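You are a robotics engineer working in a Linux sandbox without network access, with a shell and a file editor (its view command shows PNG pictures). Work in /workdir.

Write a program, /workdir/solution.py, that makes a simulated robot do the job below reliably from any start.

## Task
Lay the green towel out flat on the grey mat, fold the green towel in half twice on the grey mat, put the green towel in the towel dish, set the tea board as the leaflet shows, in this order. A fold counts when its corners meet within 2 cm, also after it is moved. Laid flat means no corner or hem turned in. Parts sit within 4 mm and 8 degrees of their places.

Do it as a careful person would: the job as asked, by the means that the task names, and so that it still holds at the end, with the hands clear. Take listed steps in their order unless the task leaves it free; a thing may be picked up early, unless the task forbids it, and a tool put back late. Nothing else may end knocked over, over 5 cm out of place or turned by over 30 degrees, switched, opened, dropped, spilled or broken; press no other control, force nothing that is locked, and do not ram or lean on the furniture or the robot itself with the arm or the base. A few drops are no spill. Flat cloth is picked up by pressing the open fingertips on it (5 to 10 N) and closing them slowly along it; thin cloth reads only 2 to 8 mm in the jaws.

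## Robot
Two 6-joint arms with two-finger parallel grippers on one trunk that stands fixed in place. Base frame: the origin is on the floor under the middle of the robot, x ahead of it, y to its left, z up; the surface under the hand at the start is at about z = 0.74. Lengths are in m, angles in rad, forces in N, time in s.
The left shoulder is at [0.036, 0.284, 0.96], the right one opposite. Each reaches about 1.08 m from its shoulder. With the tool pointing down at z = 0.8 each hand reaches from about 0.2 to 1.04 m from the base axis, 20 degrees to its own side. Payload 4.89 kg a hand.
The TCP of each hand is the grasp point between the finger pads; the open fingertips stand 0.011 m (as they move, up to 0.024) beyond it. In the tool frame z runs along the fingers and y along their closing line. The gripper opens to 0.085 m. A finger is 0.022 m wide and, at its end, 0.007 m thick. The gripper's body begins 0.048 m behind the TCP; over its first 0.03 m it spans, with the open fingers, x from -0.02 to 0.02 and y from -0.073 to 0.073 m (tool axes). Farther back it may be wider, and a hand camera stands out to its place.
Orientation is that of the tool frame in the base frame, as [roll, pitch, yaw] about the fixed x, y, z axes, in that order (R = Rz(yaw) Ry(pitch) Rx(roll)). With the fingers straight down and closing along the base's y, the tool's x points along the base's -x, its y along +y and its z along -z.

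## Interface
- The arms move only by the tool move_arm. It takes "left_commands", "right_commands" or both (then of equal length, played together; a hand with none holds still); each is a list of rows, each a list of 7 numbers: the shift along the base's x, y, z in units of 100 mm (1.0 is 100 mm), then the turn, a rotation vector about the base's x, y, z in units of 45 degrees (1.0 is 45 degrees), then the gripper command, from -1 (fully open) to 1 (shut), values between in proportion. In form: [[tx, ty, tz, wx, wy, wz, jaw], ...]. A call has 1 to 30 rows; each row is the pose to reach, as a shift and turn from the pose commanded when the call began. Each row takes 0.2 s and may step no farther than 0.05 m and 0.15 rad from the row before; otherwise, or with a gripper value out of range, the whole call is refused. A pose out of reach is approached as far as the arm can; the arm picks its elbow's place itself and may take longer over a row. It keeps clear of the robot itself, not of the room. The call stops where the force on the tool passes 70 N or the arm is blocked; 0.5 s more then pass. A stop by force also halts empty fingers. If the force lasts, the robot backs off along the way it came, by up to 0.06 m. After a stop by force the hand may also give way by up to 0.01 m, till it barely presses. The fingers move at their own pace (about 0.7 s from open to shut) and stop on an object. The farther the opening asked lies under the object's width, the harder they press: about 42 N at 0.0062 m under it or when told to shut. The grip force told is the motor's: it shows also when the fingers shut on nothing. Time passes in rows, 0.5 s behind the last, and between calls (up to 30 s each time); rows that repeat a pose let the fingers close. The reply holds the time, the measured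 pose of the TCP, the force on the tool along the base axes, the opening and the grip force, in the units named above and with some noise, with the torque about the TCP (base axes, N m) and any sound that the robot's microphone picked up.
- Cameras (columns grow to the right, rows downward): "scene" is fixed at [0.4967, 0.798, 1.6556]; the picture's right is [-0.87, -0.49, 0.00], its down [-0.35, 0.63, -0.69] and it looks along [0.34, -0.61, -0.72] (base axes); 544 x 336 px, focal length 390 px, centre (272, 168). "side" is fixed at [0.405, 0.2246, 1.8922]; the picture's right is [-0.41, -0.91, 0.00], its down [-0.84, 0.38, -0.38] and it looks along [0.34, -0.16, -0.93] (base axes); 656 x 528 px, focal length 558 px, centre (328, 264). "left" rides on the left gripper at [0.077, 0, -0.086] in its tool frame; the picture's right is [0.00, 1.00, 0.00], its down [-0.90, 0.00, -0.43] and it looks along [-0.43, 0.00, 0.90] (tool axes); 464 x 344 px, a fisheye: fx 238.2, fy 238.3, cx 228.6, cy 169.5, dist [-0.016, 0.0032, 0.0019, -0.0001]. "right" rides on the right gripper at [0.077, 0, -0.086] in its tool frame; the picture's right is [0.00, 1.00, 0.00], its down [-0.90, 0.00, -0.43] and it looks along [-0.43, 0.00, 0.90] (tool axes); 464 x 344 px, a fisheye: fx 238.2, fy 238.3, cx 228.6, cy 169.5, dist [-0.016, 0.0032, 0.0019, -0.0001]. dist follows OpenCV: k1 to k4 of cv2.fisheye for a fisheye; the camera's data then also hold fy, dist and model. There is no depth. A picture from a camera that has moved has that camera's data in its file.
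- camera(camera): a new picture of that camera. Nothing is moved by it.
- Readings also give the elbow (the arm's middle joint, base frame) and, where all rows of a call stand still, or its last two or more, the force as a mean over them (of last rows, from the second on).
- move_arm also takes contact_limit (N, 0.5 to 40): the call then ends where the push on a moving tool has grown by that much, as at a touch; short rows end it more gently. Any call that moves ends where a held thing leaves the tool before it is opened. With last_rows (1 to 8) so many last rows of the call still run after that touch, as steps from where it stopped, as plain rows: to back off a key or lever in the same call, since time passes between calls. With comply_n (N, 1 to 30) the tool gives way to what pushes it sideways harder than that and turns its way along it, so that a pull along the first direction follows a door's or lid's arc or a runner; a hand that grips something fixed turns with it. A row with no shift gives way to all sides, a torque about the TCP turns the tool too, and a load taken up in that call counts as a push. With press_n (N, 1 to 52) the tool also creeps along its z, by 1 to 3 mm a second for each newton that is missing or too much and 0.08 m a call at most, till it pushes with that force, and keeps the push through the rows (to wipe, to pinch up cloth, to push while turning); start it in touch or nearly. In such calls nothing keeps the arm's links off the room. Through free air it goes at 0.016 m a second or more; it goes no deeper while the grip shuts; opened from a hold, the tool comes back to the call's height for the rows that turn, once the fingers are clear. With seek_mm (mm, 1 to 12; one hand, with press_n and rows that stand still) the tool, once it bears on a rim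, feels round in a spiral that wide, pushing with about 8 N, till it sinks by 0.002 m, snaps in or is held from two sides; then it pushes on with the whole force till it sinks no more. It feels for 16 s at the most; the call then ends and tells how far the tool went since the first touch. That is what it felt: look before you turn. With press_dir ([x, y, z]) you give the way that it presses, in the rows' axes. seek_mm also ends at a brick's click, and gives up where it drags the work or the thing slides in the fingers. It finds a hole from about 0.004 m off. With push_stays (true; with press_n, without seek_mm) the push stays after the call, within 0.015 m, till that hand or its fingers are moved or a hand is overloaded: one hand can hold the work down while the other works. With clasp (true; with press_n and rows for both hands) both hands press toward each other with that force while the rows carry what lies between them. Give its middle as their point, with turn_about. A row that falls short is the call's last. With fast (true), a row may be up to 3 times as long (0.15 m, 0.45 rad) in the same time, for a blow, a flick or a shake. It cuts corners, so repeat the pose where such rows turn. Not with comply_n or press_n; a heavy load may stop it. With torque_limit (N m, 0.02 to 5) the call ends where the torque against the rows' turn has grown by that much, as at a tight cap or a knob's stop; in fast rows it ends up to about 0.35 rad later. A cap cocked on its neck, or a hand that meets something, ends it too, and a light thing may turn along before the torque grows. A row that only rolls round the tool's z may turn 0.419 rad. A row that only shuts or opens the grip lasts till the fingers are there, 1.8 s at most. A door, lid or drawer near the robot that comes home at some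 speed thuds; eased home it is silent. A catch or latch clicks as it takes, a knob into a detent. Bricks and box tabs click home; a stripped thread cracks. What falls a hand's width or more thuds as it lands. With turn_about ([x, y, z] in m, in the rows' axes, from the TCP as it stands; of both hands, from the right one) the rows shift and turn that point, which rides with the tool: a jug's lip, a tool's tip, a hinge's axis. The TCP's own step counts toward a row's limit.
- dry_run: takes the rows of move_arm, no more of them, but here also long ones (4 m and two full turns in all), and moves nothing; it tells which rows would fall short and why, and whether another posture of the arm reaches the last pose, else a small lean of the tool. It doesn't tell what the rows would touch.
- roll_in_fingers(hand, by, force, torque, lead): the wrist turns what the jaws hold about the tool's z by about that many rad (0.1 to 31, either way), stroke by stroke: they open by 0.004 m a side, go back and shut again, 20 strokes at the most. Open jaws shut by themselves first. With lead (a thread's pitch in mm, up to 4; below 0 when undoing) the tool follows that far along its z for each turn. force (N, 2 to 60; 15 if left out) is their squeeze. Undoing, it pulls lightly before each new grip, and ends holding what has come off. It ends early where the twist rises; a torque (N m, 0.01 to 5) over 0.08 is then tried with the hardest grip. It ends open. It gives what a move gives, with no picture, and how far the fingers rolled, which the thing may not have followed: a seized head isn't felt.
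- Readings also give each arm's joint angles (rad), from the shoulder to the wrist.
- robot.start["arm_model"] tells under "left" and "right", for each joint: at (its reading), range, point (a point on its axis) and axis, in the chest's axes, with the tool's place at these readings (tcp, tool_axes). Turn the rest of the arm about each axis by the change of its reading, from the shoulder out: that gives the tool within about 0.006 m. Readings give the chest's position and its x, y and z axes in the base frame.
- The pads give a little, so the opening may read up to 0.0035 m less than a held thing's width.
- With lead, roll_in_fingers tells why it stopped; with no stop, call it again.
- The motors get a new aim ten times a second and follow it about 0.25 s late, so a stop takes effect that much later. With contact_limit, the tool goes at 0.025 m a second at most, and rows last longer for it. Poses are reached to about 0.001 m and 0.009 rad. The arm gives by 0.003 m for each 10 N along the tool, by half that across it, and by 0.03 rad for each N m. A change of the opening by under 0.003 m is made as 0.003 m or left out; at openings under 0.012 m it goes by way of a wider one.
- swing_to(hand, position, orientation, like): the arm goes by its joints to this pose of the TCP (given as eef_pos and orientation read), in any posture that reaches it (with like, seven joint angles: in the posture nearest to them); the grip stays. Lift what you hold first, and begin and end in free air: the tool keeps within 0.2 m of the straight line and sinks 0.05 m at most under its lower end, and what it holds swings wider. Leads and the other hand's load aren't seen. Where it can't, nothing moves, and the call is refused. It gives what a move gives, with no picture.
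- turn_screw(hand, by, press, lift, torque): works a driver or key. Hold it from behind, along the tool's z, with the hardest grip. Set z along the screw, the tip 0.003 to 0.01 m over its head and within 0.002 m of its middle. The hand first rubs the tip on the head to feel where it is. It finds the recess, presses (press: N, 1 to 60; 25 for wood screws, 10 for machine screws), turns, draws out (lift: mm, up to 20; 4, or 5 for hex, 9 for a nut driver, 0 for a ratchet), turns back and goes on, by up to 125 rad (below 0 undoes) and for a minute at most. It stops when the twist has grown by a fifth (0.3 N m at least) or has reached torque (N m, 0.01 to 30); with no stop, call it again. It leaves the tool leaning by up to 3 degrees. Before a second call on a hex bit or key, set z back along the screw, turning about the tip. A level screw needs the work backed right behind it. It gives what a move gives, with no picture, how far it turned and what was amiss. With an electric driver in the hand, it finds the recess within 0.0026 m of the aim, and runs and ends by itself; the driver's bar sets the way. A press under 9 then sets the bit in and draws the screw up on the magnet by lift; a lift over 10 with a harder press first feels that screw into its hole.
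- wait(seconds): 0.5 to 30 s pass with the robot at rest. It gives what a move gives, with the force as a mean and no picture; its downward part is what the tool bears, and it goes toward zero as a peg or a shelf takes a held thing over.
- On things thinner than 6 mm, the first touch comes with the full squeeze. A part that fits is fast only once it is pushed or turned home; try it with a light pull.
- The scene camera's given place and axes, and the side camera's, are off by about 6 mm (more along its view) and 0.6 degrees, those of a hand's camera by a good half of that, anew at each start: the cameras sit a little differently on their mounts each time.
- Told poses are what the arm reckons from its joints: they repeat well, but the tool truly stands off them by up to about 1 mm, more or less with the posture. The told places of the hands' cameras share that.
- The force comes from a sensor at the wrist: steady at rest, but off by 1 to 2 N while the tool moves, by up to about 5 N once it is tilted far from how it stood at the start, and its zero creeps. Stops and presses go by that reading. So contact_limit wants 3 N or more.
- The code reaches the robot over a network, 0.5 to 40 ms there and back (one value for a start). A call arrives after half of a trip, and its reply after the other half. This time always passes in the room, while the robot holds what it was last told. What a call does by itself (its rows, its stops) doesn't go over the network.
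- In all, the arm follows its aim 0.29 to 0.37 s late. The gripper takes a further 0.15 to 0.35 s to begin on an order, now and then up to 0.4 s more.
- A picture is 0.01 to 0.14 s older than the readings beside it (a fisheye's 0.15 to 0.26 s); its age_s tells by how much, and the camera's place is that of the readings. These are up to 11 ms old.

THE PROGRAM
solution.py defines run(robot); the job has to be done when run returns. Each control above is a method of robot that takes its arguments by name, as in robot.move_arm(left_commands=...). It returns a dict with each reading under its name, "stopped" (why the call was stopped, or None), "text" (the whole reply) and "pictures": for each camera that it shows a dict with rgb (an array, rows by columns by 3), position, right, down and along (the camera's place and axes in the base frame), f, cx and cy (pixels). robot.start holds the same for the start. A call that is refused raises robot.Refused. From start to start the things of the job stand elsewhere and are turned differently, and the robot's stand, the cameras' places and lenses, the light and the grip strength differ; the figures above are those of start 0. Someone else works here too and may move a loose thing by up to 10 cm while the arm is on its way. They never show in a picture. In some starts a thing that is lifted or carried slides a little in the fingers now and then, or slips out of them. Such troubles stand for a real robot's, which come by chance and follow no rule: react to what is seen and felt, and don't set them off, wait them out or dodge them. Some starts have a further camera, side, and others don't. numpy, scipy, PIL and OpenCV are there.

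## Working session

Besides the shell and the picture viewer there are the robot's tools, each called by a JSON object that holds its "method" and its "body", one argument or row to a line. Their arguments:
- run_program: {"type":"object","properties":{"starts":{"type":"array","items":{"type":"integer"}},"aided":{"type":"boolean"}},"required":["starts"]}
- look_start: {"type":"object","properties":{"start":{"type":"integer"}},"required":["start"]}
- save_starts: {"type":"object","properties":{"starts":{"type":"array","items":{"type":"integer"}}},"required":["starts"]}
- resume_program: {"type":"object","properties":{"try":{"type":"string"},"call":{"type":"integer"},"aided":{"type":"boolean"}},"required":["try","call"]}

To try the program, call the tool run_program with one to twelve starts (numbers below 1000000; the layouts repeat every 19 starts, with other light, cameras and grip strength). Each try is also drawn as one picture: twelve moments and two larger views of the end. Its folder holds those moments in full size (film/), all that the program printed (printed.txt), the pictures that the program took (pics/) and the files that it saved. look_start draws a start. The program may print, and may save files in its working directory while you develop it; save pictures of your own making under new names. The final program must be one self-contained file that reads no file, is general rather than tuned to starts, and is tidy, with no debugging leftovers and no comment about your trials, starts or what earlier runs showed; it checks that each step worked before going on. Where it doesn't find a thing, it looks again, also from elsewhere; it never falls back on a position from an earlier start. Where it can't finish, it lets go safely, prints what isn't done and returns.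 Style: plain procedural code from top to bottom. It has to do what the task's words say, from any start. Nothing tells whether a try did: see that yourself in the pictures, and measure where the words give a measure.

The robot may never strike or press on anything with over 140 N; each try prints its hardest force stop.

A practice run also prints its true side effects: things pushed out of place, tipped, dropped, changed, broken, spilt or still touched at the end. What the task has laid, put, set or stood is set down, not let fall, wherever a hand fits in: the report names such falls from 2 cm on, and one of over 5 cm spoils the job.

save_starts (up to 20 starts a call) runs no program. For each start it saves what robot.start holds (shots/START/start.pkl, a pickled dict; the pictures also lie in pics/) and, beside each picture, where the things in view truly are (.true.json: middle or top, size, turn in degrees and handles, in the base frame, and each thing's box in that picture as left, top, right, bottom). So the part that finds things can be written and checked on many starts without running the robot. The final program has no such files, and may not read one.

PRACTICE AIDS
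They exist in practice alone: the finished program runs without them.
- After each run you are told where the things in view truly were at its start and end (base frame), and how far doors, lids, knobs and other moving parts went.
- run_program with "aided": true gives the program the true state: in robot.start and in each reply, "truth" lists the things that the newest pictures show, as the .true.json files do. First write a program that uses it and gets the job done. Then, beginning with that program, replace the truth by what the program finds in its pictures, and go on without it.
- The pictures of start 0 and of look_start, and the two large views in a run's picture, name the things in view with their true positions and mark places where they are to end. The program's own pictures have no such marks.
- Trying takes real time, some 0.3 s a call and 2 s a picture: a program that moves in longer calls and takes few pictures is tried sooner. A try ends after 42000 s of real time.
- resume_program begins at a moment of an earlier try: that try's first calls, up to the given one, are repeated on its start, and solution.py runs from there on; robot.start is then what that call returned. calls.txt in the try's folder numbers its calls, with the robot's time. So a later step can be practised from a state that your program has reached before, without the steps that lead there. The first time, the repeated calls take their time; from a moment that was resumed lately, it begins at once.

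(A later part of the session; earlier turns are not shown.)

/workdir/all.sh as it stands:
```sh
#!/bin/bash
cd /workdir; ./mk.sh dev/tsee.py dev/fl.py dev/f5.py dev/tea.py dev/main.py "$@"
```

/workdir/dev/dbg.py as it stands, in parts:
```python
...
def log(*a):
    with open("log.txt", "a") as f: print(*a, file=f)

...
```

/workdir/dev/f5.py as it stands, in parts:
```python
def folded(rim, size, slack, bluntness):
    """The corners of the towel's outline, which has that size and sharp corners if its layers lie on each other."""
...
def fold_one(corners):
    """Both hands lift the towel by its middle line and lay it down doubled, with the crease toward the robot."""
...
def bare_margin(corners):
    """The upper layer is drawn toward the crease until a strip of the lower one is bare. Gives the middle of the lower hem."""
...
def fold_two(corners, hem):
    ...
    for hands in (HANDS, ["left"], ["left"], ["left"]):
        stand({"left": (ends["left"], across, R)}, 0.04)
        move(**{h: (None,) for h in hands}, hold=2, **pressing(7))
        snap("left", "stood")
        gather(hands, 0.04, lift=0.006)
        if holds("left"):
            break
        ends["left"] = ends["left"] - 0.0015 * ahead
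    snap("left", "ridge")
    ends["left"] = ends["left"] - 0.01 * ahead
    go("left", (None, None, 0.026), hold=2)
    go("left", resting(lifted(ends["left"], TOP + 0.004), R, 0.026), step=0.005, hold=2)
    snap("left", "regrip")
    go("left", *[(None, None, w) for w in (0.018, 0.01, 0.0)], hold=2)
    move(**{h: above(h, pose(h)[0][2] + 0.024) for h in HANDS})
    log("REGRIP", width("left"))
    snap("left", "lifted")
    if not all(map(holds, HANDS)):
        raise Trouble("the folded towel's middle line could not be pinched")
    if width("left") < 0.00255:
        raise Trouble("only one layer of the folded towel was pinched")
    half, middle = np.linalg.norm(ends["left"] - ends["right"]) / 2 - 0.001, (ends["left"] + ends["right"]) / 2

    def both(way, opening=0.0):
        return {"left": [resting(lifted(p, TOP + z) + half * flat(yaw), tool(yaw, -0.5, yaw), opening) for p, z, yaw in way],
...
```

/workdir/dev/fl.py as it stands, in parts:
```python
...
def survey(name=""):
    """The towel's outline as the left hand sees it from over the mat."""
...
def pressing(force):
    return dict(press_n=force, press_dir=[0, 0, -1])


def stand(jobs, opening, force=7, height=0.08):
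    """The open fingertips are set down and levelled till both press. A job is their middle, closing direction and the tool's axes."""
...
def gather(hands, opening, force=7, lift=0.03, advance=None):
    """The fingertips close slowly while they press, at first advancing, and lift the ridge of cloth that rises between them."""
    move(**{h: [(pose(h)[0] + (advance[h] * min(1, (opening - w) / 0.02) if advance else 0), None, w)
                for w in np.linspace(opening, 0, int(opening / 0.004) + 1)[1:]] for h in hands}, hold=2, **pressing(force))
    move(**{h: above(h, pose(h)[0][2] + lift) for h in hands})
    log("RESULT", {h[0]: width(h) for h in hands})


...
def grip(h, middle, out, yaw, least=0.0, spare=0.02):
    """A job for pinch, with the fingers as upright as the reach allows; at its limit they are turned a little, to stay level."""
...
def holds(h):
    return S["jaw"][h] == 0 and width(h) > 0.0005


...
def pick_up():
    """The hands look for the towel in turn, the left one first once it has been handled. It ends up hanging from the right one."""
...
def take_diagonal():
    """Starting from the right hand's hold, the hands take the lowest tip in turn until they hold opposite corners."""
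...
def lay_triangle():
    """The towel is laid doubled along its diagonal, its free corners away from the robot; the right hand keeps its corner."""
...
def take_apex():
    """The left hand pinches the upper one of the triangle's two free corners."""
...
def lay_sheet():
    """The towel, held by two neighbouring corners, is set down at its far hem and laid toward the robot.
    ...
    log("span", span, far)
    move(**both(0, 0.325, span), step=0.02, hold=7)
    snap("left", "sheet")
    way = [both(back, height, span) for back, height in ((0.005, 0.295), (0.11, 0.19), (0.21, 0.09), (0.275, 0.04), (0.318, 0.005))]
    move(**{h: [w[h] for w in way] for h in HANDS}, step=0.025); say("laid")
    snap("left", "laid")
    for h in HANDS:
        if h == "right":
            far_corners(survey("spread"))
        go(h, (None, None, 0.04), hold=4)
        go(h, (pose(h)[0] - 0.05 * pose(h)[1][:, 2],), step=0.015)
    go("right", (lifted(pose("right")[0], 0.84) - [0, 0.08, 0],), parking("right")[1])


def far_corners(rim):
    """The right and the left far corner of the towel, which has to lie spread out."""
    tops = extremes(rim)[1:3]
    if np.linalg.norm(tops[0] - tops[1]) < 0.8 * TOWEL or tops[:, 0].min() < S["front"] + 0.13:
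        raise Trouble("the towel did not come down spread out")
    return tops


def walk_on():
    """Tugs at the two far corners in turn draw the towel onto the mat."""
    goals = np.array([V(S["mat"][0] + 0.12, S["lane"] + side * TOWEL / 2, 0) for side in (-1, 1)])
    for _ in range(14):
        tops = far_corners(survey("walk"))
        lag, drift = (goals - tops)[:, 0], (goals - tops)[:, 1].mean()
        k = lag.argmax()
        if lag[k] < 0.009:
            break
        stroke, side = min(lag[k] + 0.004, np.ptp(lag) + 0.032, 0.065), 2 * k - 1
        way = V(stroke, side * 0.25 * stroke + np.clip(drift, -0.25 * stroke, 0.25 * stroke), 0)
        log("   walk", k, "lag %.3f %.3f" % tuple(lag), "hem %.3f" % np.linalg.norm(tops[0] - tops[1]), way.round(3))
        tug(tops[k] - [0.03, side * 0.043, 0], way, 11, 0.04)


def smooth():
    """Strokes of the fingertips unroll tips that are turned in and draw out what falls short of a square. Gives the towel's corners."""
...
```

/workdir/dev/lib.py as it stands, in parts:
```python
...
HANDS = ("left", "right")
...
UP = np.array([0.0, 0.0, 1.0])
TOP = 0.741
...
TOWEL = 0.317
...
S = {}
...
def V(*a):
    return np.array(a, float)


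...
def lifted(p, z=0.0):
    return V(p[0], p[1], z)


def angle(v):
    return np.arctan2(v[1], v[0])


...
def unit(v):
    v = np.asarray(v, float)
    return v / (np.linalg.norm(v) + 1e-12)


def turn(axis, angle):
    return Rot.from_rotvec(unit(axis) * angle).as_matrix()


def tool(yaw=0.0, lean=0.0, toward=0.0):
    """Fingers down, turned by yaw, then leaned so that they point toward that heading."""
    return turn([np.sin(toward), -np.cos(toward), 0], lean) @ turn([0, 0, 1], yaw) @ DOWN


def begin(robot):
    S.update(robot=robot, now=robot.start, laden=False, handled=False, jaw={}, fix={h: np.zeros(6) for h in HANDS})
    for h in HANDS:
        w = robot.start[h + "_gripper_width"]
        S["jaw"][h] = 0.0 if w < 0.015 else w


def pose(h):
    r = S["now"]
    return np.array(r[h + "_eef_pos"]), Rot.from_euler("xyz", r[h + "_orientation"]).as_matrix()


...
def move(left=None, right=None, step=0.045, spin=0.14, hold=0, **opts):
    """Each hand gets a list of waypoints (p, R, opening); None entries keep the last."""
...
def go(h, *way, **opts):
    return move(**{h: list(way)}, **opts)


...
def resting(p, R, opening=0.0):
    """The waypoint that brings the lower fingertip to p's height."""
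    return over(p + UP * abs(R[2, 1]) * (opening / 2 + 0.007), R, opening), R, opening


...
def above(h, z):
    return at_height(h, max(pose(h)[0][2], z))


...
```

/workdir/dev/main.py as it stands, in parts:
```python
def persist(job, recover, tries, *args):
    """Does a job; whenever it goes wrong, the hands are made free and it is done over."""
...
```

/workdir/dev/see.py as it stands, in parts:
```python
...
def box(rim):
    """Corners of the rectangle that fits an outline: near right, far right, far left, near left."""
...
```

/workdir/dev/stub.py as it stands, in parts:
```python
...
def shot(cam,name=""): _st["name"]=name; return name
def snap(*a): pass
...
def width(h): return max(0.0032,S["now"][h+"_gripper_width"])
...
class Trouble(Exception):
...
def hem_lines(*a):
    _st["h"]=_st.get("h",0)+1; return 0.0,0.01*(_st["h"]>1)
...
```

View /workdir/v/a.png

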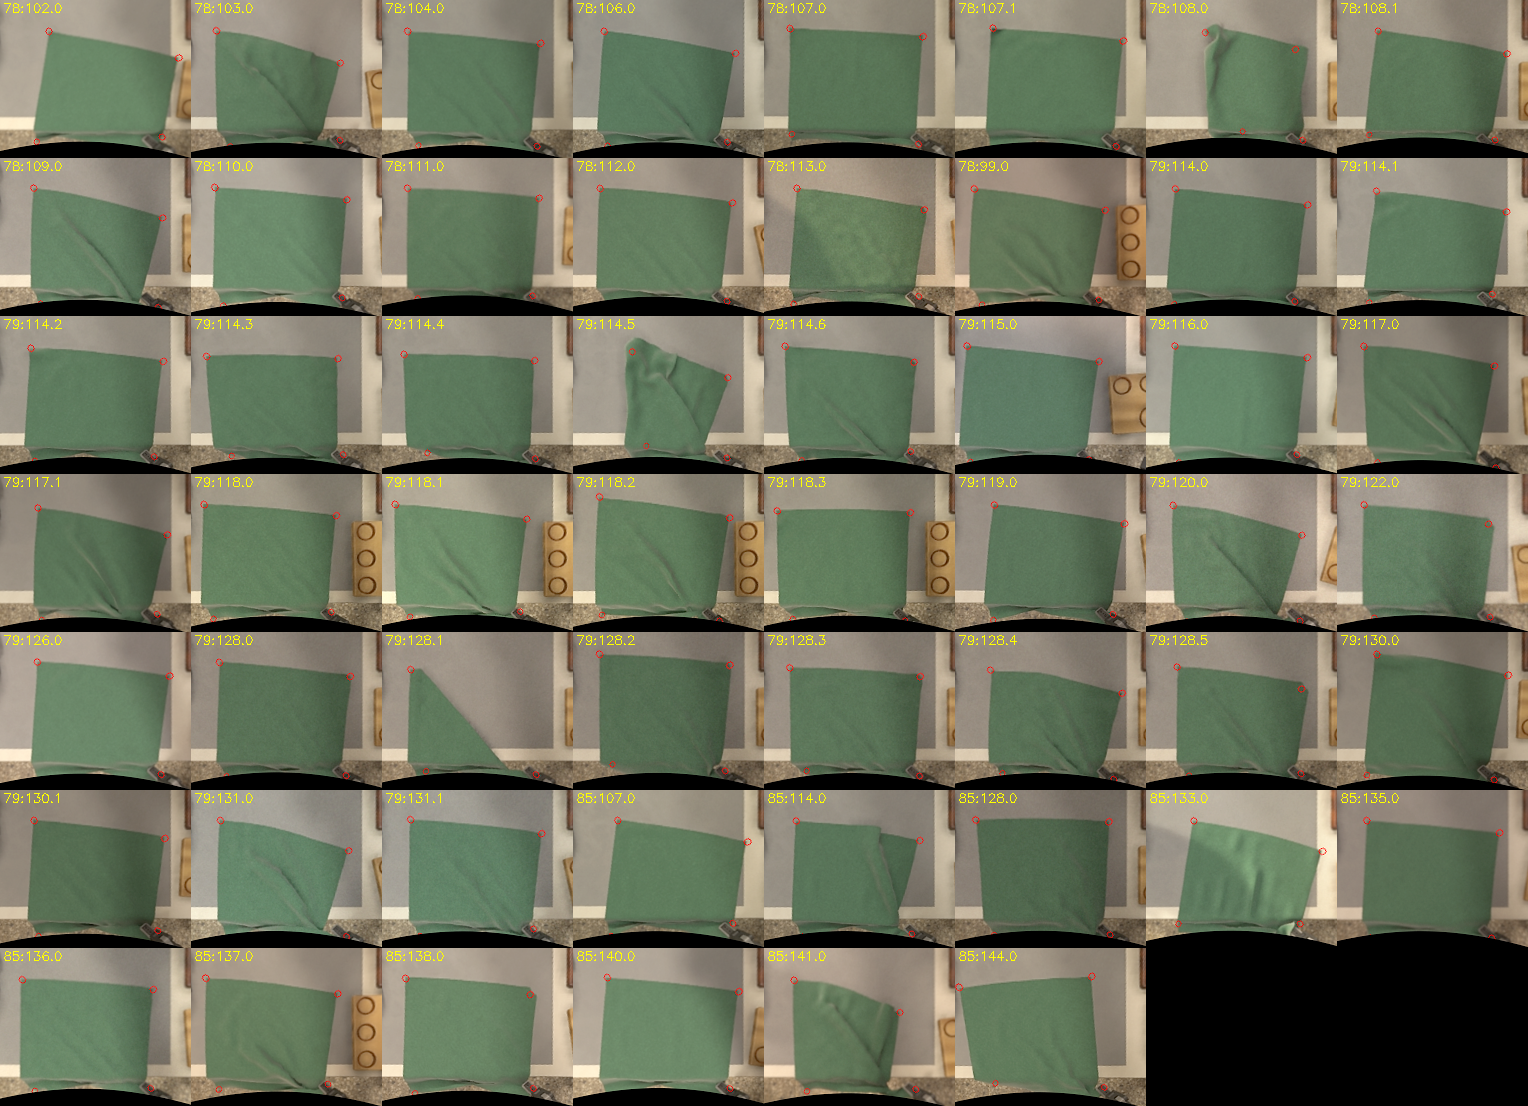

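```bash
cd /workdir && mkdir -p dev/old/v085 && cp dev/{lib,see,tsee,fl,f5,tea,main}.py dev/old/v085/ && python3 - <<'E'
import re
s=open('dev/f5.py').read()
a=s.index('    snap("left", "ridge")'); b=s.index('    snap("left", "lifted")')
s=s[:a]+'    move(**{h: above(h, pose(h)[0][2] + 0.024) for h in HANDS})\n'+s[b:]
open('dev/f5.py','w').write(s)
E
cat > dev/e33.py <<'E'


def fold_two(corners, hem):
    across = unit(corners[3] + corners[2] - corners[1] - corners[0])
    ahead = np.cross(across, UP)
    R = tool(angle(ahead), -0.5, angle(ahead))
    go("left", resting(lifted(hem, TOP + 0.14) + 0.02 * ahead, tool(angle(ahead), -0.25, angle(ahead)), 0.085), resting(lifted(hem, TOP + 0.03), R, 0.085), hold=2)
    ends = {"left": hem + (hem_lines(shot("left", "hem"), hem, ahead)[0] - 0.0015) * ahead, "right": (corners[0] + corners[3]) / 2 + 0.011 * ahead}
    go("left", (lifted(hem, TOP + 0.14) + 0.02 * ahead + 0.03 * across, tool(angle(ahead), -0.25, angle(ahead)), 0.04))
    go("right", resting(lifted(ends["right"], TOP + 0.075) - 0.03 * ahead - 0.1 * across, grip("right", ends["right"], across, angle(ahead), spare=0.014)[2], 0.04))
    stand({"right": grip("right", ends["right"], across, angle(ahead), spare=0.014)}, 0.04, height=0.05)
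    for hands in (HANDS, ["left"], ["left"], ["left"]):
        stand({"left": (ends["left"], across, R)}, 0.04)
        move(**{h: (None,) for h in hands}, hold=2, **pressing(7))
        snap("left", "stood"); snap("right", "rstood")
        gather(hands, 0.04, lift=0.006)
        if holds("left"):
            break
        ends["left"] = ends["left"] - 0.0015 * ahead
    move(**{h: above(h, pose(h)[0][2] + 0.024) for h in HANDS})
    snap("left", "lifted"); snap("right", "rlifted")
    if not all(map(holds, HANDS)):
        raise Trouble("the folded towel's middle line could not be pinched")
    g = {h: pose(h)[0] + 0.008 * pose(h)[1][:, 2] for h in HANDS}
    middle, F0 = (g["left"] + g["right"]) / 2, turn(UP, angle(ahead))
    own = {h: (F0.T @ (g[h] - middle), F0.T @ pose(h)[1]) for h in HANDS}
    log("OWN", own["left"][0].round(4), "leanR", np.arccos(-own["right"][1][2, 2]).round(2))

    def put(name, p, z, t, tilt=0.0, pull=0.0, r=0.0, l=0.0, more=False):
        F = turn(UP, angle(ahead) * (1 - t) + np.pi / 2 * t) @ turn([0, -1, 0], tilt)
        way = {}
        for h, k, d in (("left", 1, l), ("right", -1, r)):
            Rh = F @ turn([0, k, 0], d) @ own[h][1]
            way[h] = (lifted(p, TOP + z + 0.019) + F @ (own[h][0] + [k * pull / 2, 0, 0]) - 0.008 * Rh[:, 2], Rh)
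        move(**way, step=0.025, spin=0.1, hold=4)
        snap("left", name)
        if more:
            snap("right", "r" + name); snap("scene", "s" + name)
        if "own" in S:
            log("HANG", name, ((S["own"] - lifted(p, TOP + z + 0.019)) @ F).round(4).tolist(), width("left"), width("right"))

    goal = V(S["mat"][0] - 0.13, S["edge"] + 0.085, 0)
    for shift, z in ((0.1, 0.07), (0.25, 0.11), (0.4, 0.14), (0.6, 0.175)):
        put("up%d" % (z * 100), middle + (goal - middle) * shift, z, 0, more=z > 0.17)
    out = goal - [0.05, 0, 0]
    put("turned", out, 0.175, 1, more=True)
    for name, opts in (("slack", dict(pull=-0.015)), ("tense", dict(pull=0.005)), ("rup", dict(r=-0.5)), ("lup", dict(l=-0.4)),
                       ("rhigh", dict(tilt=-0.5)), ("lhigh", dict(tilt=0.6))):
        put(name, out, 0.22, 1, **opts, more="high" in name)
        put("back", out, 0.22, 1)


def put_towel_away():
    pick_up()
    take_diagonal()
    lay_triangle()
    take_apex()
    lay_sheet()
    walk_on()
    fold_one(smooth())
    hem = bare_margin(folded(survey("one"), (TOWEL / 2, TOWEL), 0.013, 0.012))
    fold_two(box(survey("staggered")), hem)


def run(robot):
    begin(robot)
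    with contextlib.suppress(Trouble):
        persist(locate_mat, None, 3)
        persist(put_towel_away, None, 1)
E
cat dev/fake.py
```

```text
"""Kinematic stand-in for the robot: runs solution.py offline to catch errors in paths."""
import sys, pickle, json, glob, os, numpy as np
from scipy.spatial.transform import Rotation as Rot
def segd(a,b,c,d):
    t=np.linspace(0,1,9)[:,None]; return np.linalg.norm((a+(b-a)*t)[:,None]-(c+(d-c)*t)[None],axis=-1).min()
class Fake:
    class Refused(Exception): pass
    def __init__(s, i, g, t0=None):
        s.start = pickle.load(open(f'/workdir/shots/{i}/start.pkl','rb')); s.g=g
        th={}
        for f in glob.glob(f'/workdir/shots/{i}/pics/*.true.json'):
            for t in json.load(open(f))['things']: th[(t['name'],str(t.get('centre',t.get('top'))))]=t
        s.start['truth']=list(th.values()); s.now=dict(s.start); s.held=None; s.gap=(9,); s.spare={'left':(9,),'right':(9,)}; s.n=0
    def caps(s,h,p,R):
        k=s.g['links'](h,p,R); b=np.array([.06,.42 if h=='left' else -.42,.96]); m=k['end']+k['across']*.134
        s.spare[h]=min(s.spare[h],(round(k['spare'],3),s.n))
        o=k['across']*.138
        return [(b+o,k['elbow']+o,.06),(k['elbow']+o,k['elbow'],.06),(k['elbow'],k['end'],.05),(k['end'],m,.05),(m,k['wrist'],.05),(k['wrist'],p-.06*R[:,2],.045),(p-.06*R[:,2],p,.012),(p-.055*R[:,2]-.05*R[:,1],p-.055*R[:,2]+.05*R[:,1],.018),(p-.09*R[:,2],p-.09*R[:,2]+.08*R[:,0],.022)]
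    def move_arm(s, **k):
        n=dict(s.now); s.n+=1; P={}
        N=len(k.get('left_commands') or k.get('right_commands'))
        for h in ('left','right'):
            rows=k.get(h+'_commands'); p0=np.array(n[h+'_eef_pos']); R0=Rot.from_euler('xyz',n[h+'_orientation'])
            P[h]=[(p0,R0.as_matrix())]*N
            if rows:
                a=np.array([[0]*7]+rows,float); f=3 if k.get('fast') else 1
                assert len(rows)<=30 and np.linalg.norm(np.diff(a[:,:3],axis=0),axis=1).max()<=0.5*f
                P[h]=[(p0+r[:3]*.1,(Rot.from_rotvec(r[3:6]*np.pi/4)*R0).as_matrix()) for r in a[1:]]
                n[h+'_eef_pos']=P[h][-1][0].round(4).tolist()
                n[h+'_orientation']=Rot.from_matrix(P[h][-1][1]).as_euler('xyz').tolist()
                n[h+'_gripper_width']=max(0.0015,(1-a[-1,6])*.0425); n['time_s']=s.now['time_s']+.2*len(rows)+.5
                if a[-1,6]>.9 and s.now[h+'_gripper_width']>0.01: s.held=h
        for l,r in zip(P['left'],P['right']):
            A,B=s.caps('left',*l),s.caps('right',*r)
            s.gap=min(s.gap,min((round(segd(a[0],a[1],b[0],b[1])-a[2]-b[2]+0.02*(i>=5 and j>=3),3),s.n,i,j) for i,a in enumerate(A) for j,b in enumerate(B)))
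        if s.gap[0]<0.03 and s.gap[1]==s.n:
            import traceback; key=tuple(f.name for f in traceback.extract_stack()[3:-2])[:3]
            if key not in s.__dict__.setdefault('told',set()): s.told.add(key); print('   gap',float(s.gap[0]),s.gap[1:],key,np.round(l[0],3),np.round(r[0],3))
        if s.gap[0]<0.03: s.gap=(9,)
        if s.held:
            p=np.array(n[s.held+'_eef_pos'])
            for t in n['truth']:
                if t['name']=='green towel': t['own_corners']=(np.array([[0,0,-(.41 if p[2]>1.35 else .16)],[.05,0,-.15],[0,.05,-.1],[0,0,0]])+p).tolist()
        s.now=n; return n
    def camera(s, camera): return s.now
    def wait(s, seconds): return s.now
if __name__=='__main__':
    os.makedirs('/tmp/fake',exist_ok=True); os.chdir('/tmp/fake')
    for i in map(int,sys.argv[1:]):
        if os.path.exists('log.txt'): os.remove('log.txt')
        g={}; exec(compile(open('/workdir/solution.py').read(),'solution.py','exec'),g); r=Fake(i,g); g['_fake']=r
        if os.path.exists('/workdir/dev/stub.py'): exec(open('/workdir/dev/stub.py').read(),g)
        try: g['run'](r); print(i,'ok',round(r.now['time_s']),'gap',[float(x) for x in r.gap],'spare',{h:[float(x) for x in v] for h,v in r.spare.items()})
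        except Exception as e:
            import traceback; print(i,repr(e),[f.line[:70] for f in traceback.extract_tb(e.__traceback__)[1:4]]); print(open('log.txt').read().split('\n')[-2][:300])
```

```bash
cd /workdir && sed -i 's/tops\[:, 0\].min() < S\["front"\] + 0.13/tops[:, 0].min() < S["front"] + least/; s/^def far_corners(rim):/def far_corners(rim, least):/; s/far_corners(survey("spread"))/far_corners(survey("spread"), 0.13)/; s/far_corners(survey("walk"))/far_corners(survey("walk"), 0.07)/; s/which has to lie spread out\./which has to lie spread out and at least that far on the table./' dev/fl.py && ./all.sh dev/e33.py && python3 dev/fake.py 0 1 6 7 9; grep -h "TROUBLE\|INFEAS" /tmp/fake/log.txt
```

```text
   gap 0.026 (210, 0, 3) ('put_towel_away', 'fold_two', 'put') [0.764 0.308 0.908] [0.617 0.308 0.907]
("a place is out of the right arm's reach",) ['return job(*args)', 'fold_two(box(survey("staggered")), hem)', 'put(name, out, 0.22, 1, **opts, more="high" in name)', 'move(**way, step=0.025, spin=0.1, hold=4)']
INFEASIBLE right [0.63  0.199 1.021] {'end': [0.644, 0.091, 1.272], 'wrist': [0.63, 0.257, 1.256], 'spare': -0.019, 'bend': -0.542, 'roll': 0.837, 'skew': 0.179}
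put_towel_away, attempt 1: a place is out of the right arm's reach
('put_towel_away failed 1 times',) []
trouble t=433.8 wall=4  | l [0.63, 0.3346, 0.9876] F[0.0, 0.0, 0.0] w=0.0015 | r [0.63, 0.1871, 0.9871] F[0.0, 0.0, 0.0] w=0.0015
0 ok 434 gap [0.036, 212.0, 0.0, 3.0] spare {'left': [0.018, 124.0], 'right': [-0.001, 217.0]}
   gap 0.018 (210, 0, 4) ('put_towel_away', 'fold_two', 'put') [0.765 0.357 0.907] [0.609 0.357 0.907]
1 ok 444 gap [0.081, 219.0, 8.0, 5.0] spare {'left': [0.028, 124.0], 'right': [0.007, 23.0]}
   gap 0.003 (217, 8, 5) ('put_towel_away', 'fold_two', 'put') [0.63  0.238 0.989] [0.63  0.09  0.985]
6 ok 445 gap [0.032, 219.0, 8.0, 5.0] spare {'left': [0.014, 124.0], 'right': [0.01, 221.0]}
   gap 0.028 (210, 0, 4) ('put_towel_away', 'fold_two', 'put') [0.765 0.399 0.907] [0.609 0.398 0.907]
("a place is out of the right arm's reach",) ['return job(*args)', 'fold_two(box(survey("staggered")), hem)', 'put(name, out, 0.22, 1, **opts, more="high" in name)', 'move(**way, step=0.025, spin=0.1, hold=4)']
INFEASIBLE right [0.632 0.284 0.987] {'end': [0.687, 0.051, 1.216], 'wrist': [0.686, 0.218, 1.214], 'spare': -0.008, 'bend': -0.334, 'roll': 1.294, 'skew': 0.352}
put_towel_away, attempt 1: a place is out of the right arm's reach
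('put_towel_away failed 1 times',) []
trouble t=425.0 wall=4  | l [0.6302, 0.4378, 0.9869] F[0.0, 0.0, 0.0] w=0.0015 | r [0.6317, 0.2818, 0.9866] F[0.0, 0.0, 0.0] w=0.0015
7 ok 425 gap [0.115, 213.0, 8.0, 5.0] spare {'left': [0.034, 133.0], 'right': [0.001, 12.0]}
   gap 0.019 (210, 0, 4) ('put_towel_away', 'fold_two', 'put') [0.765 0.358 0.907] [0.609 0.358 0.907]
9 ok 443 gap [0.081, 219.0, 8.0, 5.0] spare {'left': [0.029, 124.0], 'right': [0.005, 23.0]}
```

```bash
cd /workdir && python3 - <<'E'
s=open('dev/e33.py').read()
s=s.replace('for shift, z in ((0.1, 0.07), (0.25, 0.11), (0.4, 0.14), (0.6, 0.175)):','for shift, z, t in ((0.15, 0.07, 0), (0.55, 0.11, 0.1), (0.8, 0.14, 0.2), (1, 0.175, 0.4)):').replace('* shift, z, 0, more','* shift, z, t, more')
s=s.replace('out = goal - [0.05, 0, 0]','out = goal - [0.15, 0, 0]').replace('("lup", dict(l=-0.4)),','("ldown", dict(l=0.4)),').replace('dict(tilt=-0.5)','dict(tilt=-0.45)')
s=s.replace('''        put(name, out, 0.22, 1, **opts, more="high" in name)
''','''        with contextlib.suppress(Trouble):
            put(name, out, 0.2, 1, **opts, more="high" in name)
''').replace('put("back", out, 0.22, 1)','put("back", out, 0.2, 1)').replace('dict(r=-0.5)','dict(r=-np.arccos(-own["right"][1][2, 2]))')
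open('dev/e33.py','w').write(s)
E
./all.sh dev/e33.py && for i in 0 1 6 7 9; do python3 dev/fake.py $i; grep -h "TROUBLE\|INFEAS" /tmp/fake/log.txt; done
```

```text
0 ok 442 gap [0.048, 208.0, 2.0, 4.0] spare {'left': [0.018, 124.0], 'right': [0.008, 11.0]}
1 ok 445 gap [0.043, 209.0, 0.0, 4.0] spare {'left': [0.028, 124.0], 'right': [0.007, 23.0]}
6 ok 442 gap [0.03, 44.0, 5.0, 3.0] spare {'left': [0.014, 124.0], 'right': [0.017, 11.0]}
("a place is out of the right arm's reach",) ['return job(*args)', 'fold_two(box(survey("staggered")), hem)', 'put(name, out, 0.2, 1, **opts, more="high" in name)', 'move(**way, step=0.025, spin=0.1, hold=4)']
INFEASIBLE right [0.532 0.286 0.968] {'end': [0.612, 0.131, 1.222], 'wrist': [0.586, 0.295, 1.203], 'spare': -0.006, 'bend': -0.513, 'roll': 1.126, 'skew': 0.134}
7 ok 440 gap [0.056, 209.0, 0.0, 4.0] spare {'left': [0.034, 133.0], 'right': [0.001, 12.0]}
INFEASIBLE right [0.532 0.286 0.968] {'end': [0.612, 0.131, 1.222], 'wrist': [0.586, 0.295, 1.203], 'spare': -0.006, 'bend': -0.513, 'roll': 1.126, 'skew': 0.134}
9 ok 443 gap [0.044, 209.0, 0.0, 4.0] spare {'left': [0.029, 124.0], 'right': [0.005, 23.0]}
```

{"method": "run_program", "body": {
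  "starts": [145,146,147,148,149,150,151,152,153,154,114,128],
  "aided": true
}}

```text
start 145: the program ran to its end; ended at 381 s after 193 calls; force stops 0; side effects: tea cloth is still touched; picture: runs/086_start145/film.png
truly, at the start (base frame, m): green towel middle [0.932, -0.106, 0.761], its own corners [[0.981, -0.043, 0.741], [1.011, -0.173, 0.743], [0.91, -0.126, 0.792], [0.903, 0.003, 0.742]], 30% lying open; grey mat top [0.81, 0.47, 0.741], turned -90.0 degrees; towel dish top [0.885, 0.127, 0.744], turned -90.0 degrees; tea board middle [0.666, 0.113, 0.75], turned -93.0 degrees; clay teapot middle [0.733, -0.051, 0.766], turned -96.0 degrees; tea strainer middle [0.716, -0.174, 0.759], turned 15.0 degrees; teapot lid middle [0.794, -0.188, 0.756], turned -88.0 degrees; tasting cup middle [0.625, -0.02, 0.757], turned 85.0 degrees; tasting cup middle [0.649, -0.096, 0.757], turned -89.0 degrees; tasting cup middle [0.629, -0.174, 0.757], turned -87.0 degrees; leaflet middle [0.57, -0.347, 0.873], turned 0.0 degrees; brown sugar jar middle [0.605, -0.505, 0.807], turned 0.0 degrees; towel dish middle [0.885, 0.127, 0.75], turned -90.0 degrees
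truly, at the end (base frame, m): green towel middle [0.69, 0.422, 0.744], its own corners [[0.771, 0.279, 0.745], [0.756, 0.581, 0.743], [0.773, 0.572, 0.742], [0.752, 0.255, 0.742]], 51% lying open; grey mat top [0.81, 0.47, 0.741], turned -90.0 degrees; towel dish top [0.885, 0.127, 0.744], turned -90.0 degrees; tea board middle [0.666, 0.113, 0.75], turned -93.0 degrees; clay teapot middle [0.733, -0.051, 0.766], turned -96.0 degrees; tea strainer middle [0.716, -0.174, 0.759], turned 15.0 degrees; teapot lid middle [0.794, -0.188, 0.756], turned -88.0 degrees; tasting cup middle [0.625, -0.02, 0.757], turned 85.0 degrees; tasting cup middle [0.649, -0.096, 0.757], turned -89.0 degrees; tasting cup middle [0.629, -0.174, 0.757], turned -87.0 degrees; towel dish middle [0.885, 0.127, 0.75], turned -90.0 degrees; red staff t-shirt middle [0.787, 0.793, 0.786], its own corners (two of the hem, then the upper outer ends) [[0.829, 0.892, 0.742], [0.811, 0.86, 0.741], [0.747, 0.89, 0.77], [0.761, 0.89, 0.744]], the middle of its top edge [0.765, 0.735, 0.818], 12% lying open; leaflet middle [0.57, -0.347, 0.873], turned 0.0 degrees
put_towel_away, attempt 1: the lower layer's hem could not be bared

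start 146: the simulator could not run this start; take another

start 147: the program ran to its end; ended at 395 s after 224 calls; force stops 0; side effects: tea cloth is still touched; picture: runs/086_start147/film.png
truly, at the start (base frame, m): green towel middle [0.929, -0.216, 0.761], its own corners [[0.987, -0.157, 0.741], [1.016, -0.286, 0.741], [0.912, -0.205, 0.788], [0.885, -0.114, 0.741]], 26% lying open; grey mat top [0.81, 0.37, 0.741], turned -90.0 degrees; towel dish top [0.885, 0.027, 0.744], turned -90.0 degrees; tea board middle [0.675, 0.047, 0.75], turned -90.0 degrees; clay teapot middle [0.729, -0.132, 0.766], turned -97.0 degrees; tea strainer middle [0.72, -0.251, 0.759], turned 19.0 degrees; teapot lid middle [0.786, -0.284, 0.756], turned -87.0 degrees; tasting cup middle [0.613, -0.095, 0.757], turned 24.0 degrees; tasting cup middle [0.618, -0.188, 0.757], turned -99.0 degrees; tasting cup middle [0.624, -0.257, 0.757], turned -91.0 degrees; leaflet middle [0.57, -0.447, 0.873], turned 0.0 degrees; brown sugar jar middle [0.605, -0.605, 0.807], turned 0.0 degrees; pump collar middle [0.495, -0.63, 0.755], turned 0.0 degrees; syrup stand middle [0.77, -0.65, 0.764], turned 0.0 degrees; honey jar middle [0.935, -0.605, 0.807], turned 0.0 degrees
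truly, at the end (base frame, m): green towel middle [0.528, 0.251, 0.871], its own corners [[0.512, 0.302, 0.789], [0.522, 0.327, 0.795], [0.541, 0.339, 0.799], [0.54, 0.306, 0.795]], 9% lying open; grey mat top [0.81, 0.37, 0.741], turned -90.0 degrees; towel dish top [0.885, 0.027, 0.744], turned -90.0 degrees; tea board middle [0.675, 0.047, 0.75], turned -90.0 degrees; clay teapot middle [0.729, -0.132, 0.766], turned -97.0 degrees; tea strainer middle [0.72, -0.251, 0.759], turned 19.0 degrees; teapot lid middle [0.786, -0.284, 0.756], turned -87.0 degrees; tasting cup middle [0.613, -0.095, 0.757], turned 24.0 degrees; tasting cup middle [0.618, -0.188, 0.757], turned -99.0 degrees; tasting cup middle [0.624, -0.257, 0.757], turned -91.0 degrees; towel dish middle [0.885, 0.027, 0.75], turned -90.0 degrees

start 148: the program ran to its end; ended at 389 s after 214 calls; force stops 0; side effects: tea cloth is still touched; picture: runs/086_start148/film.png
truly, at the start (base frame, m): green towel middle [0.943, -0.213, 0.761], its own corners [[0.976, -0.14, 0.741], [1.004, -0.274, 0.741], [0.925, -0.265, 0.759], [0.908, -0.093, 0.741]], 32% lying open; grey mat top [0.81, 0.37, 0.741], turned -90.0 degrees; towel dish top [0.885, 0.027, 0.744], turned -90.0 degrees; tea board middle [0.674, 0.031, 0.75], turned -87.0 degrees; clay teapot middle [0.72, -0.148, 0.766], turned -86.0 degrees; tea strainer middle [0.739, -0.268, 0.759], turned -2.0 degrees; teapot lid middle [0.797, -0.265, 0.756], turned -90.0 degrees; tasting cup middle [0.639, -0.119, 0.757], turned -160.0 degrees; tasting cup middle [0.635, -0.188, 0.757], turned -90.0 degrees; tasting cup middle [0.656, -0.261, 0.757], turned 176.0 degrees; leaflet middle [0.57, -0.447, 0.873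], turned 0.0 degrees
truly, at the end (base frame, m): green towel middle [0.527, 0.197, 0.848], its own corners [[0.536, 0.194, 0.771], [0.544, 0.248, 0.777], [0.529, 0.16, 0.724], [0.515, 0.159, 0.732]], 15% lying open; grey mat top [0.81, 0.37, 0.741], turned -90.0 degrees; towel dish top [0.885, 0.027, 0.744], turned -90.0 degrees; tea board middle [0.674, 0.031, 0.75], turned -87.0 degrees; clay teapot middle [0.72, -0.148, 0.766], turned -86.0 degrees; tea strainer middle [0.739, -0.268, 0.759], turned -2.0 degrees; teapot lid middle [0.797, -0.265, 0.756], turned -90.0 degrees; tasting cup middle [0.639, -0.119, 0.757], turned -160.0 degrees; tasting cup middle [0.635, -0.188, 0.757], turned -90.0 degrees; tasting cup middle [0.656, -0.261, 0.757], turned 176.0 degrees

start 149: the program ran to its end; ended at 370 s after 205 calls; force stops 0; side effects: tea cloth is still touched; picture: runs/086_start149/film.png
truly, at the start (base frame, m): green towel middle [0.944, -0.289, 0.76], its own corners [[0.99, -0.205, 0.741], [1.004, -0.342, 0.744], [0.908, -0.291, 0.789], [0.9, -0.187, 0.741]], 29% lying open; grey mat top [0.81, 0.32, 0.741], turned -90.0 degrees; towel dish top [0.885, -0.023, 0.744], turned -90.0 degrees; tea board middle [0.688, 0.002, 0.75], turned -93.0 degrees; clay teapot middle [0.716, -0.183, 0.766], turned -94.0 degrees; tea strainer middle [0.699, -0.32, 0.759], turned -74.0 degrees; teapot lid middle [0.81, -0.329, 0.756], turned -80.0 degrees; tasting cup middle [0.637, -0.153, 0.757], turned -106.0 degrees; tasting cup middle [0.618, -0.231, 0.757], turned 135.0 degrees; tasting cup middle [0.626, -0.334, 0.757], turned -95.0 degrees; leaflet middle [0.57, -0.497, 0.873], turned 0.0 degrees; brown sugar jar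 middle [0.605, -0.655, 0.807], turned 0.0 degrees
truly, at the end (base frame, m): green towel middle [0.535, 0.21, 0.872], its own corners [[0.527, 0.289, 0.802], [0.53, 0.288, 0.795], [0.533, 0.275, 0.792], [0.55, 0.276, 0.804]], 7% lying open; grey mat top [0.81, 0.32, 0.741], turned -90.0 degrees; towel dish top [0.885, -0.023, 0.744], turned -90.0 degrees; tea board middle [0.688, 0.002, 0.75], turned -93.0 degrees; clay teapot middle [0.716, -0.183, 0.766], turned -94.0 degrees; tea strainer middle [0.699, -0.32, 0.759], turned -74.0 degrees; teapot lid middle [0.81, -0.329, 0.756], turned -80.0 degrees; tasting cup middle [0.637, -0.153, 0.757], turned -106.0 degrees; tasting cup middle [0.618, -0.231, 0.757], turned 135.0 degrees; tasting cup middle [0.626, -0.334, 0.757], turned -95.0 degrees

start 150: the program ran to its end; ended at 415 s after 242 calls; force stops 0; side effects: tea cloth is still touched; picture: runs/086_start150/film.png
truly, at the start (base frame, m): green towel middle [0.95, -0.163, 0.761], its own corners [[0.982, -0.097, 0.741], [1.016, -0.218, 0.741], [0.928, -0.16, 0.787], [0.908, -0.069, 0.741]], 25% lying open; grey mat top [0.81, 0.42, 0.741], turned -90.0 degrees; towel dish top [0.885, 0.077, 0.744], turned -90.0 degrees; tea board middle [0.666, 0.088, 0.75], turned 103.0 degrees; clay teapot middle [0.715, -0.099, 0.766], turned -86.0 degrees; tea strainer middle [0.709, -0.228, 0.759], turned -94.0 degrees; teapot lid middle [0.779, -0.194, 0.756], turned -94.0 degrees; tasting cup middle [0.625, -0.068, 0.757], turned -83.0 degrees; tasting cup middle [0.637, -0.159, 0.757], turned -106.0 degrees; tasting cup middle [0.576, -0.243, 0.757], turned 130.0 degrees; leaflet middle [0.57, -0.397, 0.873], turned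 0.0 degrees; brown sugar jar middle [0.605, -0.555, 0.807], turned 0.0 degrees; syrup stand middle [0.77, -0.6, 0.764], turned 0.0 degrees; pump collar middle [0.495, -0.58, 0.755], turned 0.0 degrees; honey jar middle [0.935, -0.555, 0.807], turned 0.0 degrees
truly, at the end (base frame, m): green towel middle [0.532, 0.309, 0.877], its own corners [[0.523, 0.369, 0.805], [0.539, 0.384, 0.801], [0.541, 0.39, 0.799], [0.542, 0.369, 0.807]], 9% lying open; grey mat top [0.81, 0.42, 0.741], turned -90.0 degrees; towel dish top [0.885, 0.077, 0.744], turned -90.0 degrees; tea board middle [0.666, 0.088, 0.75], turned 103.0 degrees; clay teapot middle [0.715, -0.099, 0.766], turned -86.0 degrees; tea strainer middle [0.709, -0.228, 0.759], turned -94.0 degrees; teapot lid middle [0.779, -0.194, 0.756], turned -94.0 degrees; tasting cup middle [0.625, -0.068, 0.757], turned -83.0 degrees; tasting cup middle [0.637, -0.159, 0.757], turned -106.0 degrees; tasting cup middle [0.576, -0.243, 0.757], turned 130.0 degrees; towel dish middle [0.885, 0.077, 0.75], turned -90.0 degrees

start 151: the simulator could not run this start; take another

start 152: the program ran to its end; ended at 373 s after 214 calls; force stops 0; side effects: tea cloth is still touched; picture: runs/086_start152/film.png
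truly, at the start (base frame, m): green towel middle [0.973, -0.197, 0.758], its own corners [[0.983, -0.15, 0.741], [1.054, -0.248, 0.766], [0.984, -0.303, 0.741], [0.864, -0.089, 0.741]], 32% lying open; grey mat top [0.81, 0.37, 0.741], turned -90.0 degrees; towel dish top [0.885, 0.027, 0.744], turned -90.0 degrees; tea board middle [0.643, 0.024, 0.75], turned 92.0 degrees; clay teapot middle [0.761, -0.162, 0.766], turned -94.0 degrees; tea strainer middle [0.717, -0.288, 0.759], turned -172.0 degrees; teapot lid middle [0.779, -0.257, 0.756], turned -94.0 degrees; tasting cup middle [0.653, -0.111, 0.757], turned 88.0 degrees; tasting cup middle [0.642, -0.184, 0.757], turned -84.0 degrees; tasting cup middle [0.64, -0.259, 0.757], turned -64.0 degrees; leaflet middle [0.57, -0.446, 0.873], turned 0.0 degrees; brown sugar jar middle [0.605, -0.605, 0.807], turned 0.0 degrees; pump collar middle [0.495, -0.63, 0.755], turned 0.0 degrees
truly, at the end (base frame, m): green towel middle [0.533, 0.256, 0.873], its own corners [[0.537, 0.323, 0.806], [0.505, 0.32, 0.803], [0.52, 0.336, 0.798], [0.524, 0.327, 0.798]], 8% lying open; grey mat top [0.81, 0.37, 0.741], turned -90.0 degrees; towel dish top [0.885, 0.027, 0.744], turned -90.0 degrees; tea board middle [0.643, 0.024, 0.75], turned 92.0 degrees; clay teapot middle [0.761, -0.162, 0.766], turned -94.0 degrees; tea strainer middle [0.717, -0.288, 0.759], turned -172.0 degrees; teapot lid middle [0.779, -0.257, 0.756], turned -94.0 degrees; tasting cup middle [0.653, -0.111, 0.757], turned 88.0 degrees; tasting cup middle [0.642, -0.184, 0.757], turned -84.0 degrees; tasting cup middle [0.64, -0.259, 0.757], turned -64.0 degrees; towel dish middle [0.885, 0.027, 0.75], turned -90.0 degrees

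start 153: the program ran to its end; ended at 372 s after 206 calls; force stops 0; side effects: tea cloth is still touched; picture: runs/086_start153/film.png
truly, at the start (base frame, m): green towel middle [0.935, -0.209, 0.76], its own corners [[0.973, -0.142, 0.741], [1.008, -0.274, 0.741], [0.902, -0.201, 0.791], [0.902, -0.085, 0.741]], 28% lying open; grey mat top [0.81, 0.37, 0.741], turned -90.0 degrees; towel dish top [0.885, 0.027, 0.744], turned -90.0 degrees; tea board middle [0.672, 0.113, 0.751], turned 94.0 degrees; clay teapot middle [0.734, -0.101, 0.766], turned -88.0 degrees; tea strainer middle [0.711, -0.262, 0.759], turned -79.0 degrees; teapot lid middle [0.781, -0.259, 0.756], turned -95.0 degrees; tasting cup middle [0.64, -0.066, 0.757], turned 58.0 degrees; tasting cup middle [0.653, -0.192, 0.757], turned -93.0 degrees; tasting cup middle [0.624, -0.267, 0.757], turned 140.0 degrees; leaflet middle [0.57, -0.447, 0.873], turned 0.0 degrees
truly, at the end (base frame, m): green towel middle [0.533, 0.326, 0.875], its own corners [[0.547, 0.395, 0.805], [0.515, 0.393, 0.807], [0.538, 0.408, 0.8], [0.539, 0.405, 0.8]], 8% lying open; grey mat top [0.81, 0.37, 0.741], turned -90.0 degrees; towel dish top [0.885, 0.027, 0.744], turned -90.0 degrees; tea board middle [0.672, 0.113, 0.751], turned 94.0 degrees; clay teapot middle [0.734, -0.101, 0.766], turned -88.0 degrees; tea strainer middle [0.711, -0.262, 0.759], turned -79.0 degrees; teapot lid middle [0.781, -0.259, 0.756], turned -95.0 degrees; tasting cup middle [0.64, -0.066, 0.757], turned 58.0 degrees; tasting cup middle [0.653, -0.192, 0.757], turned -93.0 degrees; tasting cup middle [0.624, -0.267, 0.757], turned 140.0 degrees; red staff t-shirt middle [0.787, 0.693, 0.786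], its own corners (two of the hem, then the upper outer ends) [[0.829, 0.792, 0.742], [0.811, 0.76, 0.741], [0.747, 0.79, 0.77], [0.761, 0.79, 0.744]], the middle of its top edge [0.765, 0.635, 0.818], 12% lying open

start 154: the program ran to its end; ended at 378 s after 212 calls; force stops 0; side effects: tea cloth is still touched; picture: runs/086_start154/film.png
truly, at the start (base frame, m): green towel middle [0.919, -0.218, 0.76], its own corners [[0.963, -0.148, 0.741], [0.989, -0.276, 0.741], [0.889, -0.207, 0.781], [0.885, -0.114, 0.741]], 26% lying open; grey mat top [0.81, 0.37, 0.741], turned -90.0 degrees; towel dish top [0.885, 0.027, 0.744], turned -90.0 degrees; tea board middle [0.671, 0.03, 0.75], turned -100.0 degrees; clay teapot middle [0.712, -0.158, 0.766], turned -95.0 degrees; tea strainer middle [0.71, -0.261, 0.759], turned -91.0 degrees; teapot lid middle [0.784, -0.267, 0.756], turned -69.0 degrees; tasting cup middle [0.636, -0.12, 0.757], turned -82.0 degrees; tasting cup middle [0.63, -0.193, 0.757], turned 175.0 degrees; tasting cup middle [0.616, -0.28, 0.757], turned -101.0 degrees; leaflet middle [0.57, -0.447, 0.873], turned 0.0 degrees; brown sugar jar middle [0.605, -0.605, 0.807], turned 0.0 degrees; pump collar middle [0.495, -0.63, 0.755], turned 0.0 degrees
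truly, at the end (base frame, m): green towel middle [0.529, 0.256, 0.874], its own corners [[0.55, 0.331, 0.804], [0.523, 0.322, 0.806], [0.528, 0.332, 0.8], [0.542, 0.332, 0.798]], 6% lying open; grey mat top [0.81, 0.37, 0.741], turned -90.0 degrees; towel dish top [0.885, 0.027, 0.744], turned -90.0 degrees; tea board middle [0.671, 0.03, 0.75], turned -100.0 degrees; clay teapot middle [0.712, -0.158, 0.766], turned -95.0 degrees; tea strainer middle [0.71, -0.261, 0.759], turned -91.0 degrees; teapot lid middle [0.784, -0.267, 0.756], turned -69.0 degrees; tasting cup middle [0.636, -0.12, 0.757], turned -82.0 degrees; tasting cup middle [0.63, -0.193, 0.757], turned 175.0 degrees; tasting cup middle [0.616, -0.28, 0.757], turned -101.0 degrees

start 114: the program ran to its end; ended at 344 s after 182 calls; force stops 0; side effects: none; picture: runs/086_start114/film.png
truly, at the start (base frame, m): green towel middle [0.973, -0.197, 0.758], its own corners [[0.983, -0.15, 0.741], [1.054, -0.248, 0.766], [0.984, -0.303, 0.741], [0.864, -0.089, 0.741]], 32% lying open; grey mat top [0.81, 0.37, 0.741], turned -90.0 degrees; towel dish top [0.885, 0.027, 0.744], turned -90.0 degrees; tea board middle [0.643, 0.024, 0.75], turned 92.0 degrees; clay teapot middle [0.761, -0.162, 0.766], turned -94.0 degrees; tea strainer middle [0.717, -0.288, 0.759], turned -172.0 degrees; teapot lid middle [0.779, -0.257, 0.756], turned -94.0 degrees; tasting cup middle [0.653, -0.111, 0.757], turned 88.0 degrees; tasting cup middle [0.642, -0.184, 0.757], turned -84.0 degrees; tasting cup middle [0.64, -0.259, 0.757], turned -64.0 degrees; leaflet middle [0.57, -0.446, 0.873], turned 0.0 degrees; brown sugar jar middle [0.605, -0.605, 0.807], turned 0.0 degrees
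truly, at the end (base frame, m): green towel middle [0.841, 0.434, 0.742], its own corners [[1.009, 0.29, 0.742], [0.948, 0.555, 0.744], [0.674, 0.573, 0.744], [0.694, 0.266, 0.744]], 98% lying open; grey mat top [0.81, 0.37, 0.741], turned -90.0 degrees; towel dish top [0.885, 0.027, 0.744], turned -90.0 degrees; tea board middle [0.643, 0.024, 0.75], turned 92.0 degrees; clay teapot middle [0.761, -0.162, 0.766], turned -94.0 degrees; tea strainer middle [0.717, -0.288, 0.759], turned -172.0 degrees; teapot lid middle [0.779, -0.257, 0.756], turned -94.0 degrees; tasting cup middle [0.653, -0.111, 0.757], turned 88.0 degrees; tasting cup middle [0.642, -0.184, 0.757], turned -84.0 degrees; tasting cup middle [0.64, -0.259, 0.757], turned -64.0 degrees; towel dish middle [0.885, 0.027, 0.75], turned -90.0 degrees; leaflet middle [0.57, -0.446, 0.873], turned 0.0 degrees
put_towel_away, attempt 1: the towel does not lie flat on the mat

start 128: the program ran to its end; ended at 390 s after 222 calls; force stops 0; side effects: tea cloth is still touched; picture: runs/086_start128/film.png
truly, at the start (base frame, m): green towel middle [0.929, -0.216, 0.761], its own corners [[0.987, -0.157, 0.741], [1.016, -0.286, 0.741], [0.912, -0.205, 0.788], [0.885, -0.114, 0.741]], 26% lying open; grey mat top [0.81, 0.37, 0.741], turned -90.0 degrees; towel dish top [0.885, 0.027, 0.744], turned -90.0 degrees; tea board middle [0.675, 0.047, 0.75], turned -90.0 degrees; clay teapot middle [0.729, -0.132, 0.766], turned -97.0 degrees; tea strainer middle [0.72, -0.251, 0.759], turned 19.0 degrees; teapot lid middle [0.786, -0.284, 0.756], turned -87.0 degrees; tasting cup middle [0.613, -0.095, 0.757], turned 24.0 degrees; tasting cup middle [0.618, -0.188, 0.757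], turned -99.0 degrees; tasting cup middle [0.624, -0.257, 0.757], turned -91.0 degrees; leaflet middle [0.57, -0.447, 0.873], turned 0.0 degrees; towel dish middle [0.885, 0.027, 0.75], turned -90.0 degrees; brown sugar jar middle [0.605, -0.605, 0.807], turned 0.0 degrees
truly, at the end (base frame, m): green towel middle [0.53, 0.253, 0.875], its own corners [[0.52, 0.318, 0.801], [0.531, 0.329, 0.798], [0.551, 0.338, 0.801], [0.549, 0.327, 0.815]], 10% lying open; grey mat top [0.81, 0.37, 0.741], turned -90.0 degrees; towel dish top [0.885, 0.027, 0.744], turned -90.0 degrees; tea board middle [0.675, 0.047, 0.75], turned -90.0 degrees; clay teapot middle [0.729, -0.132, 0.766], turned -97.0 degrees; tea strainer middle [0.72, -0.251, 0.759], turned 19.0 degrees; teapot lid middle [0.786, -0.284, 0.756], turned -87.0 degrees; tasting cup middle [0.613, -0.095, 0.757], turned 24.0 degrees; tasting cup middle [0.618, -0.188, 0.757], turned -99.0 degrees; tasting cup middle [0.624, -0.257, 0.757], turned -91.0 degrees; towel dish middle [0.885, 0.027, 0.75], turned -90.0 degrees
```

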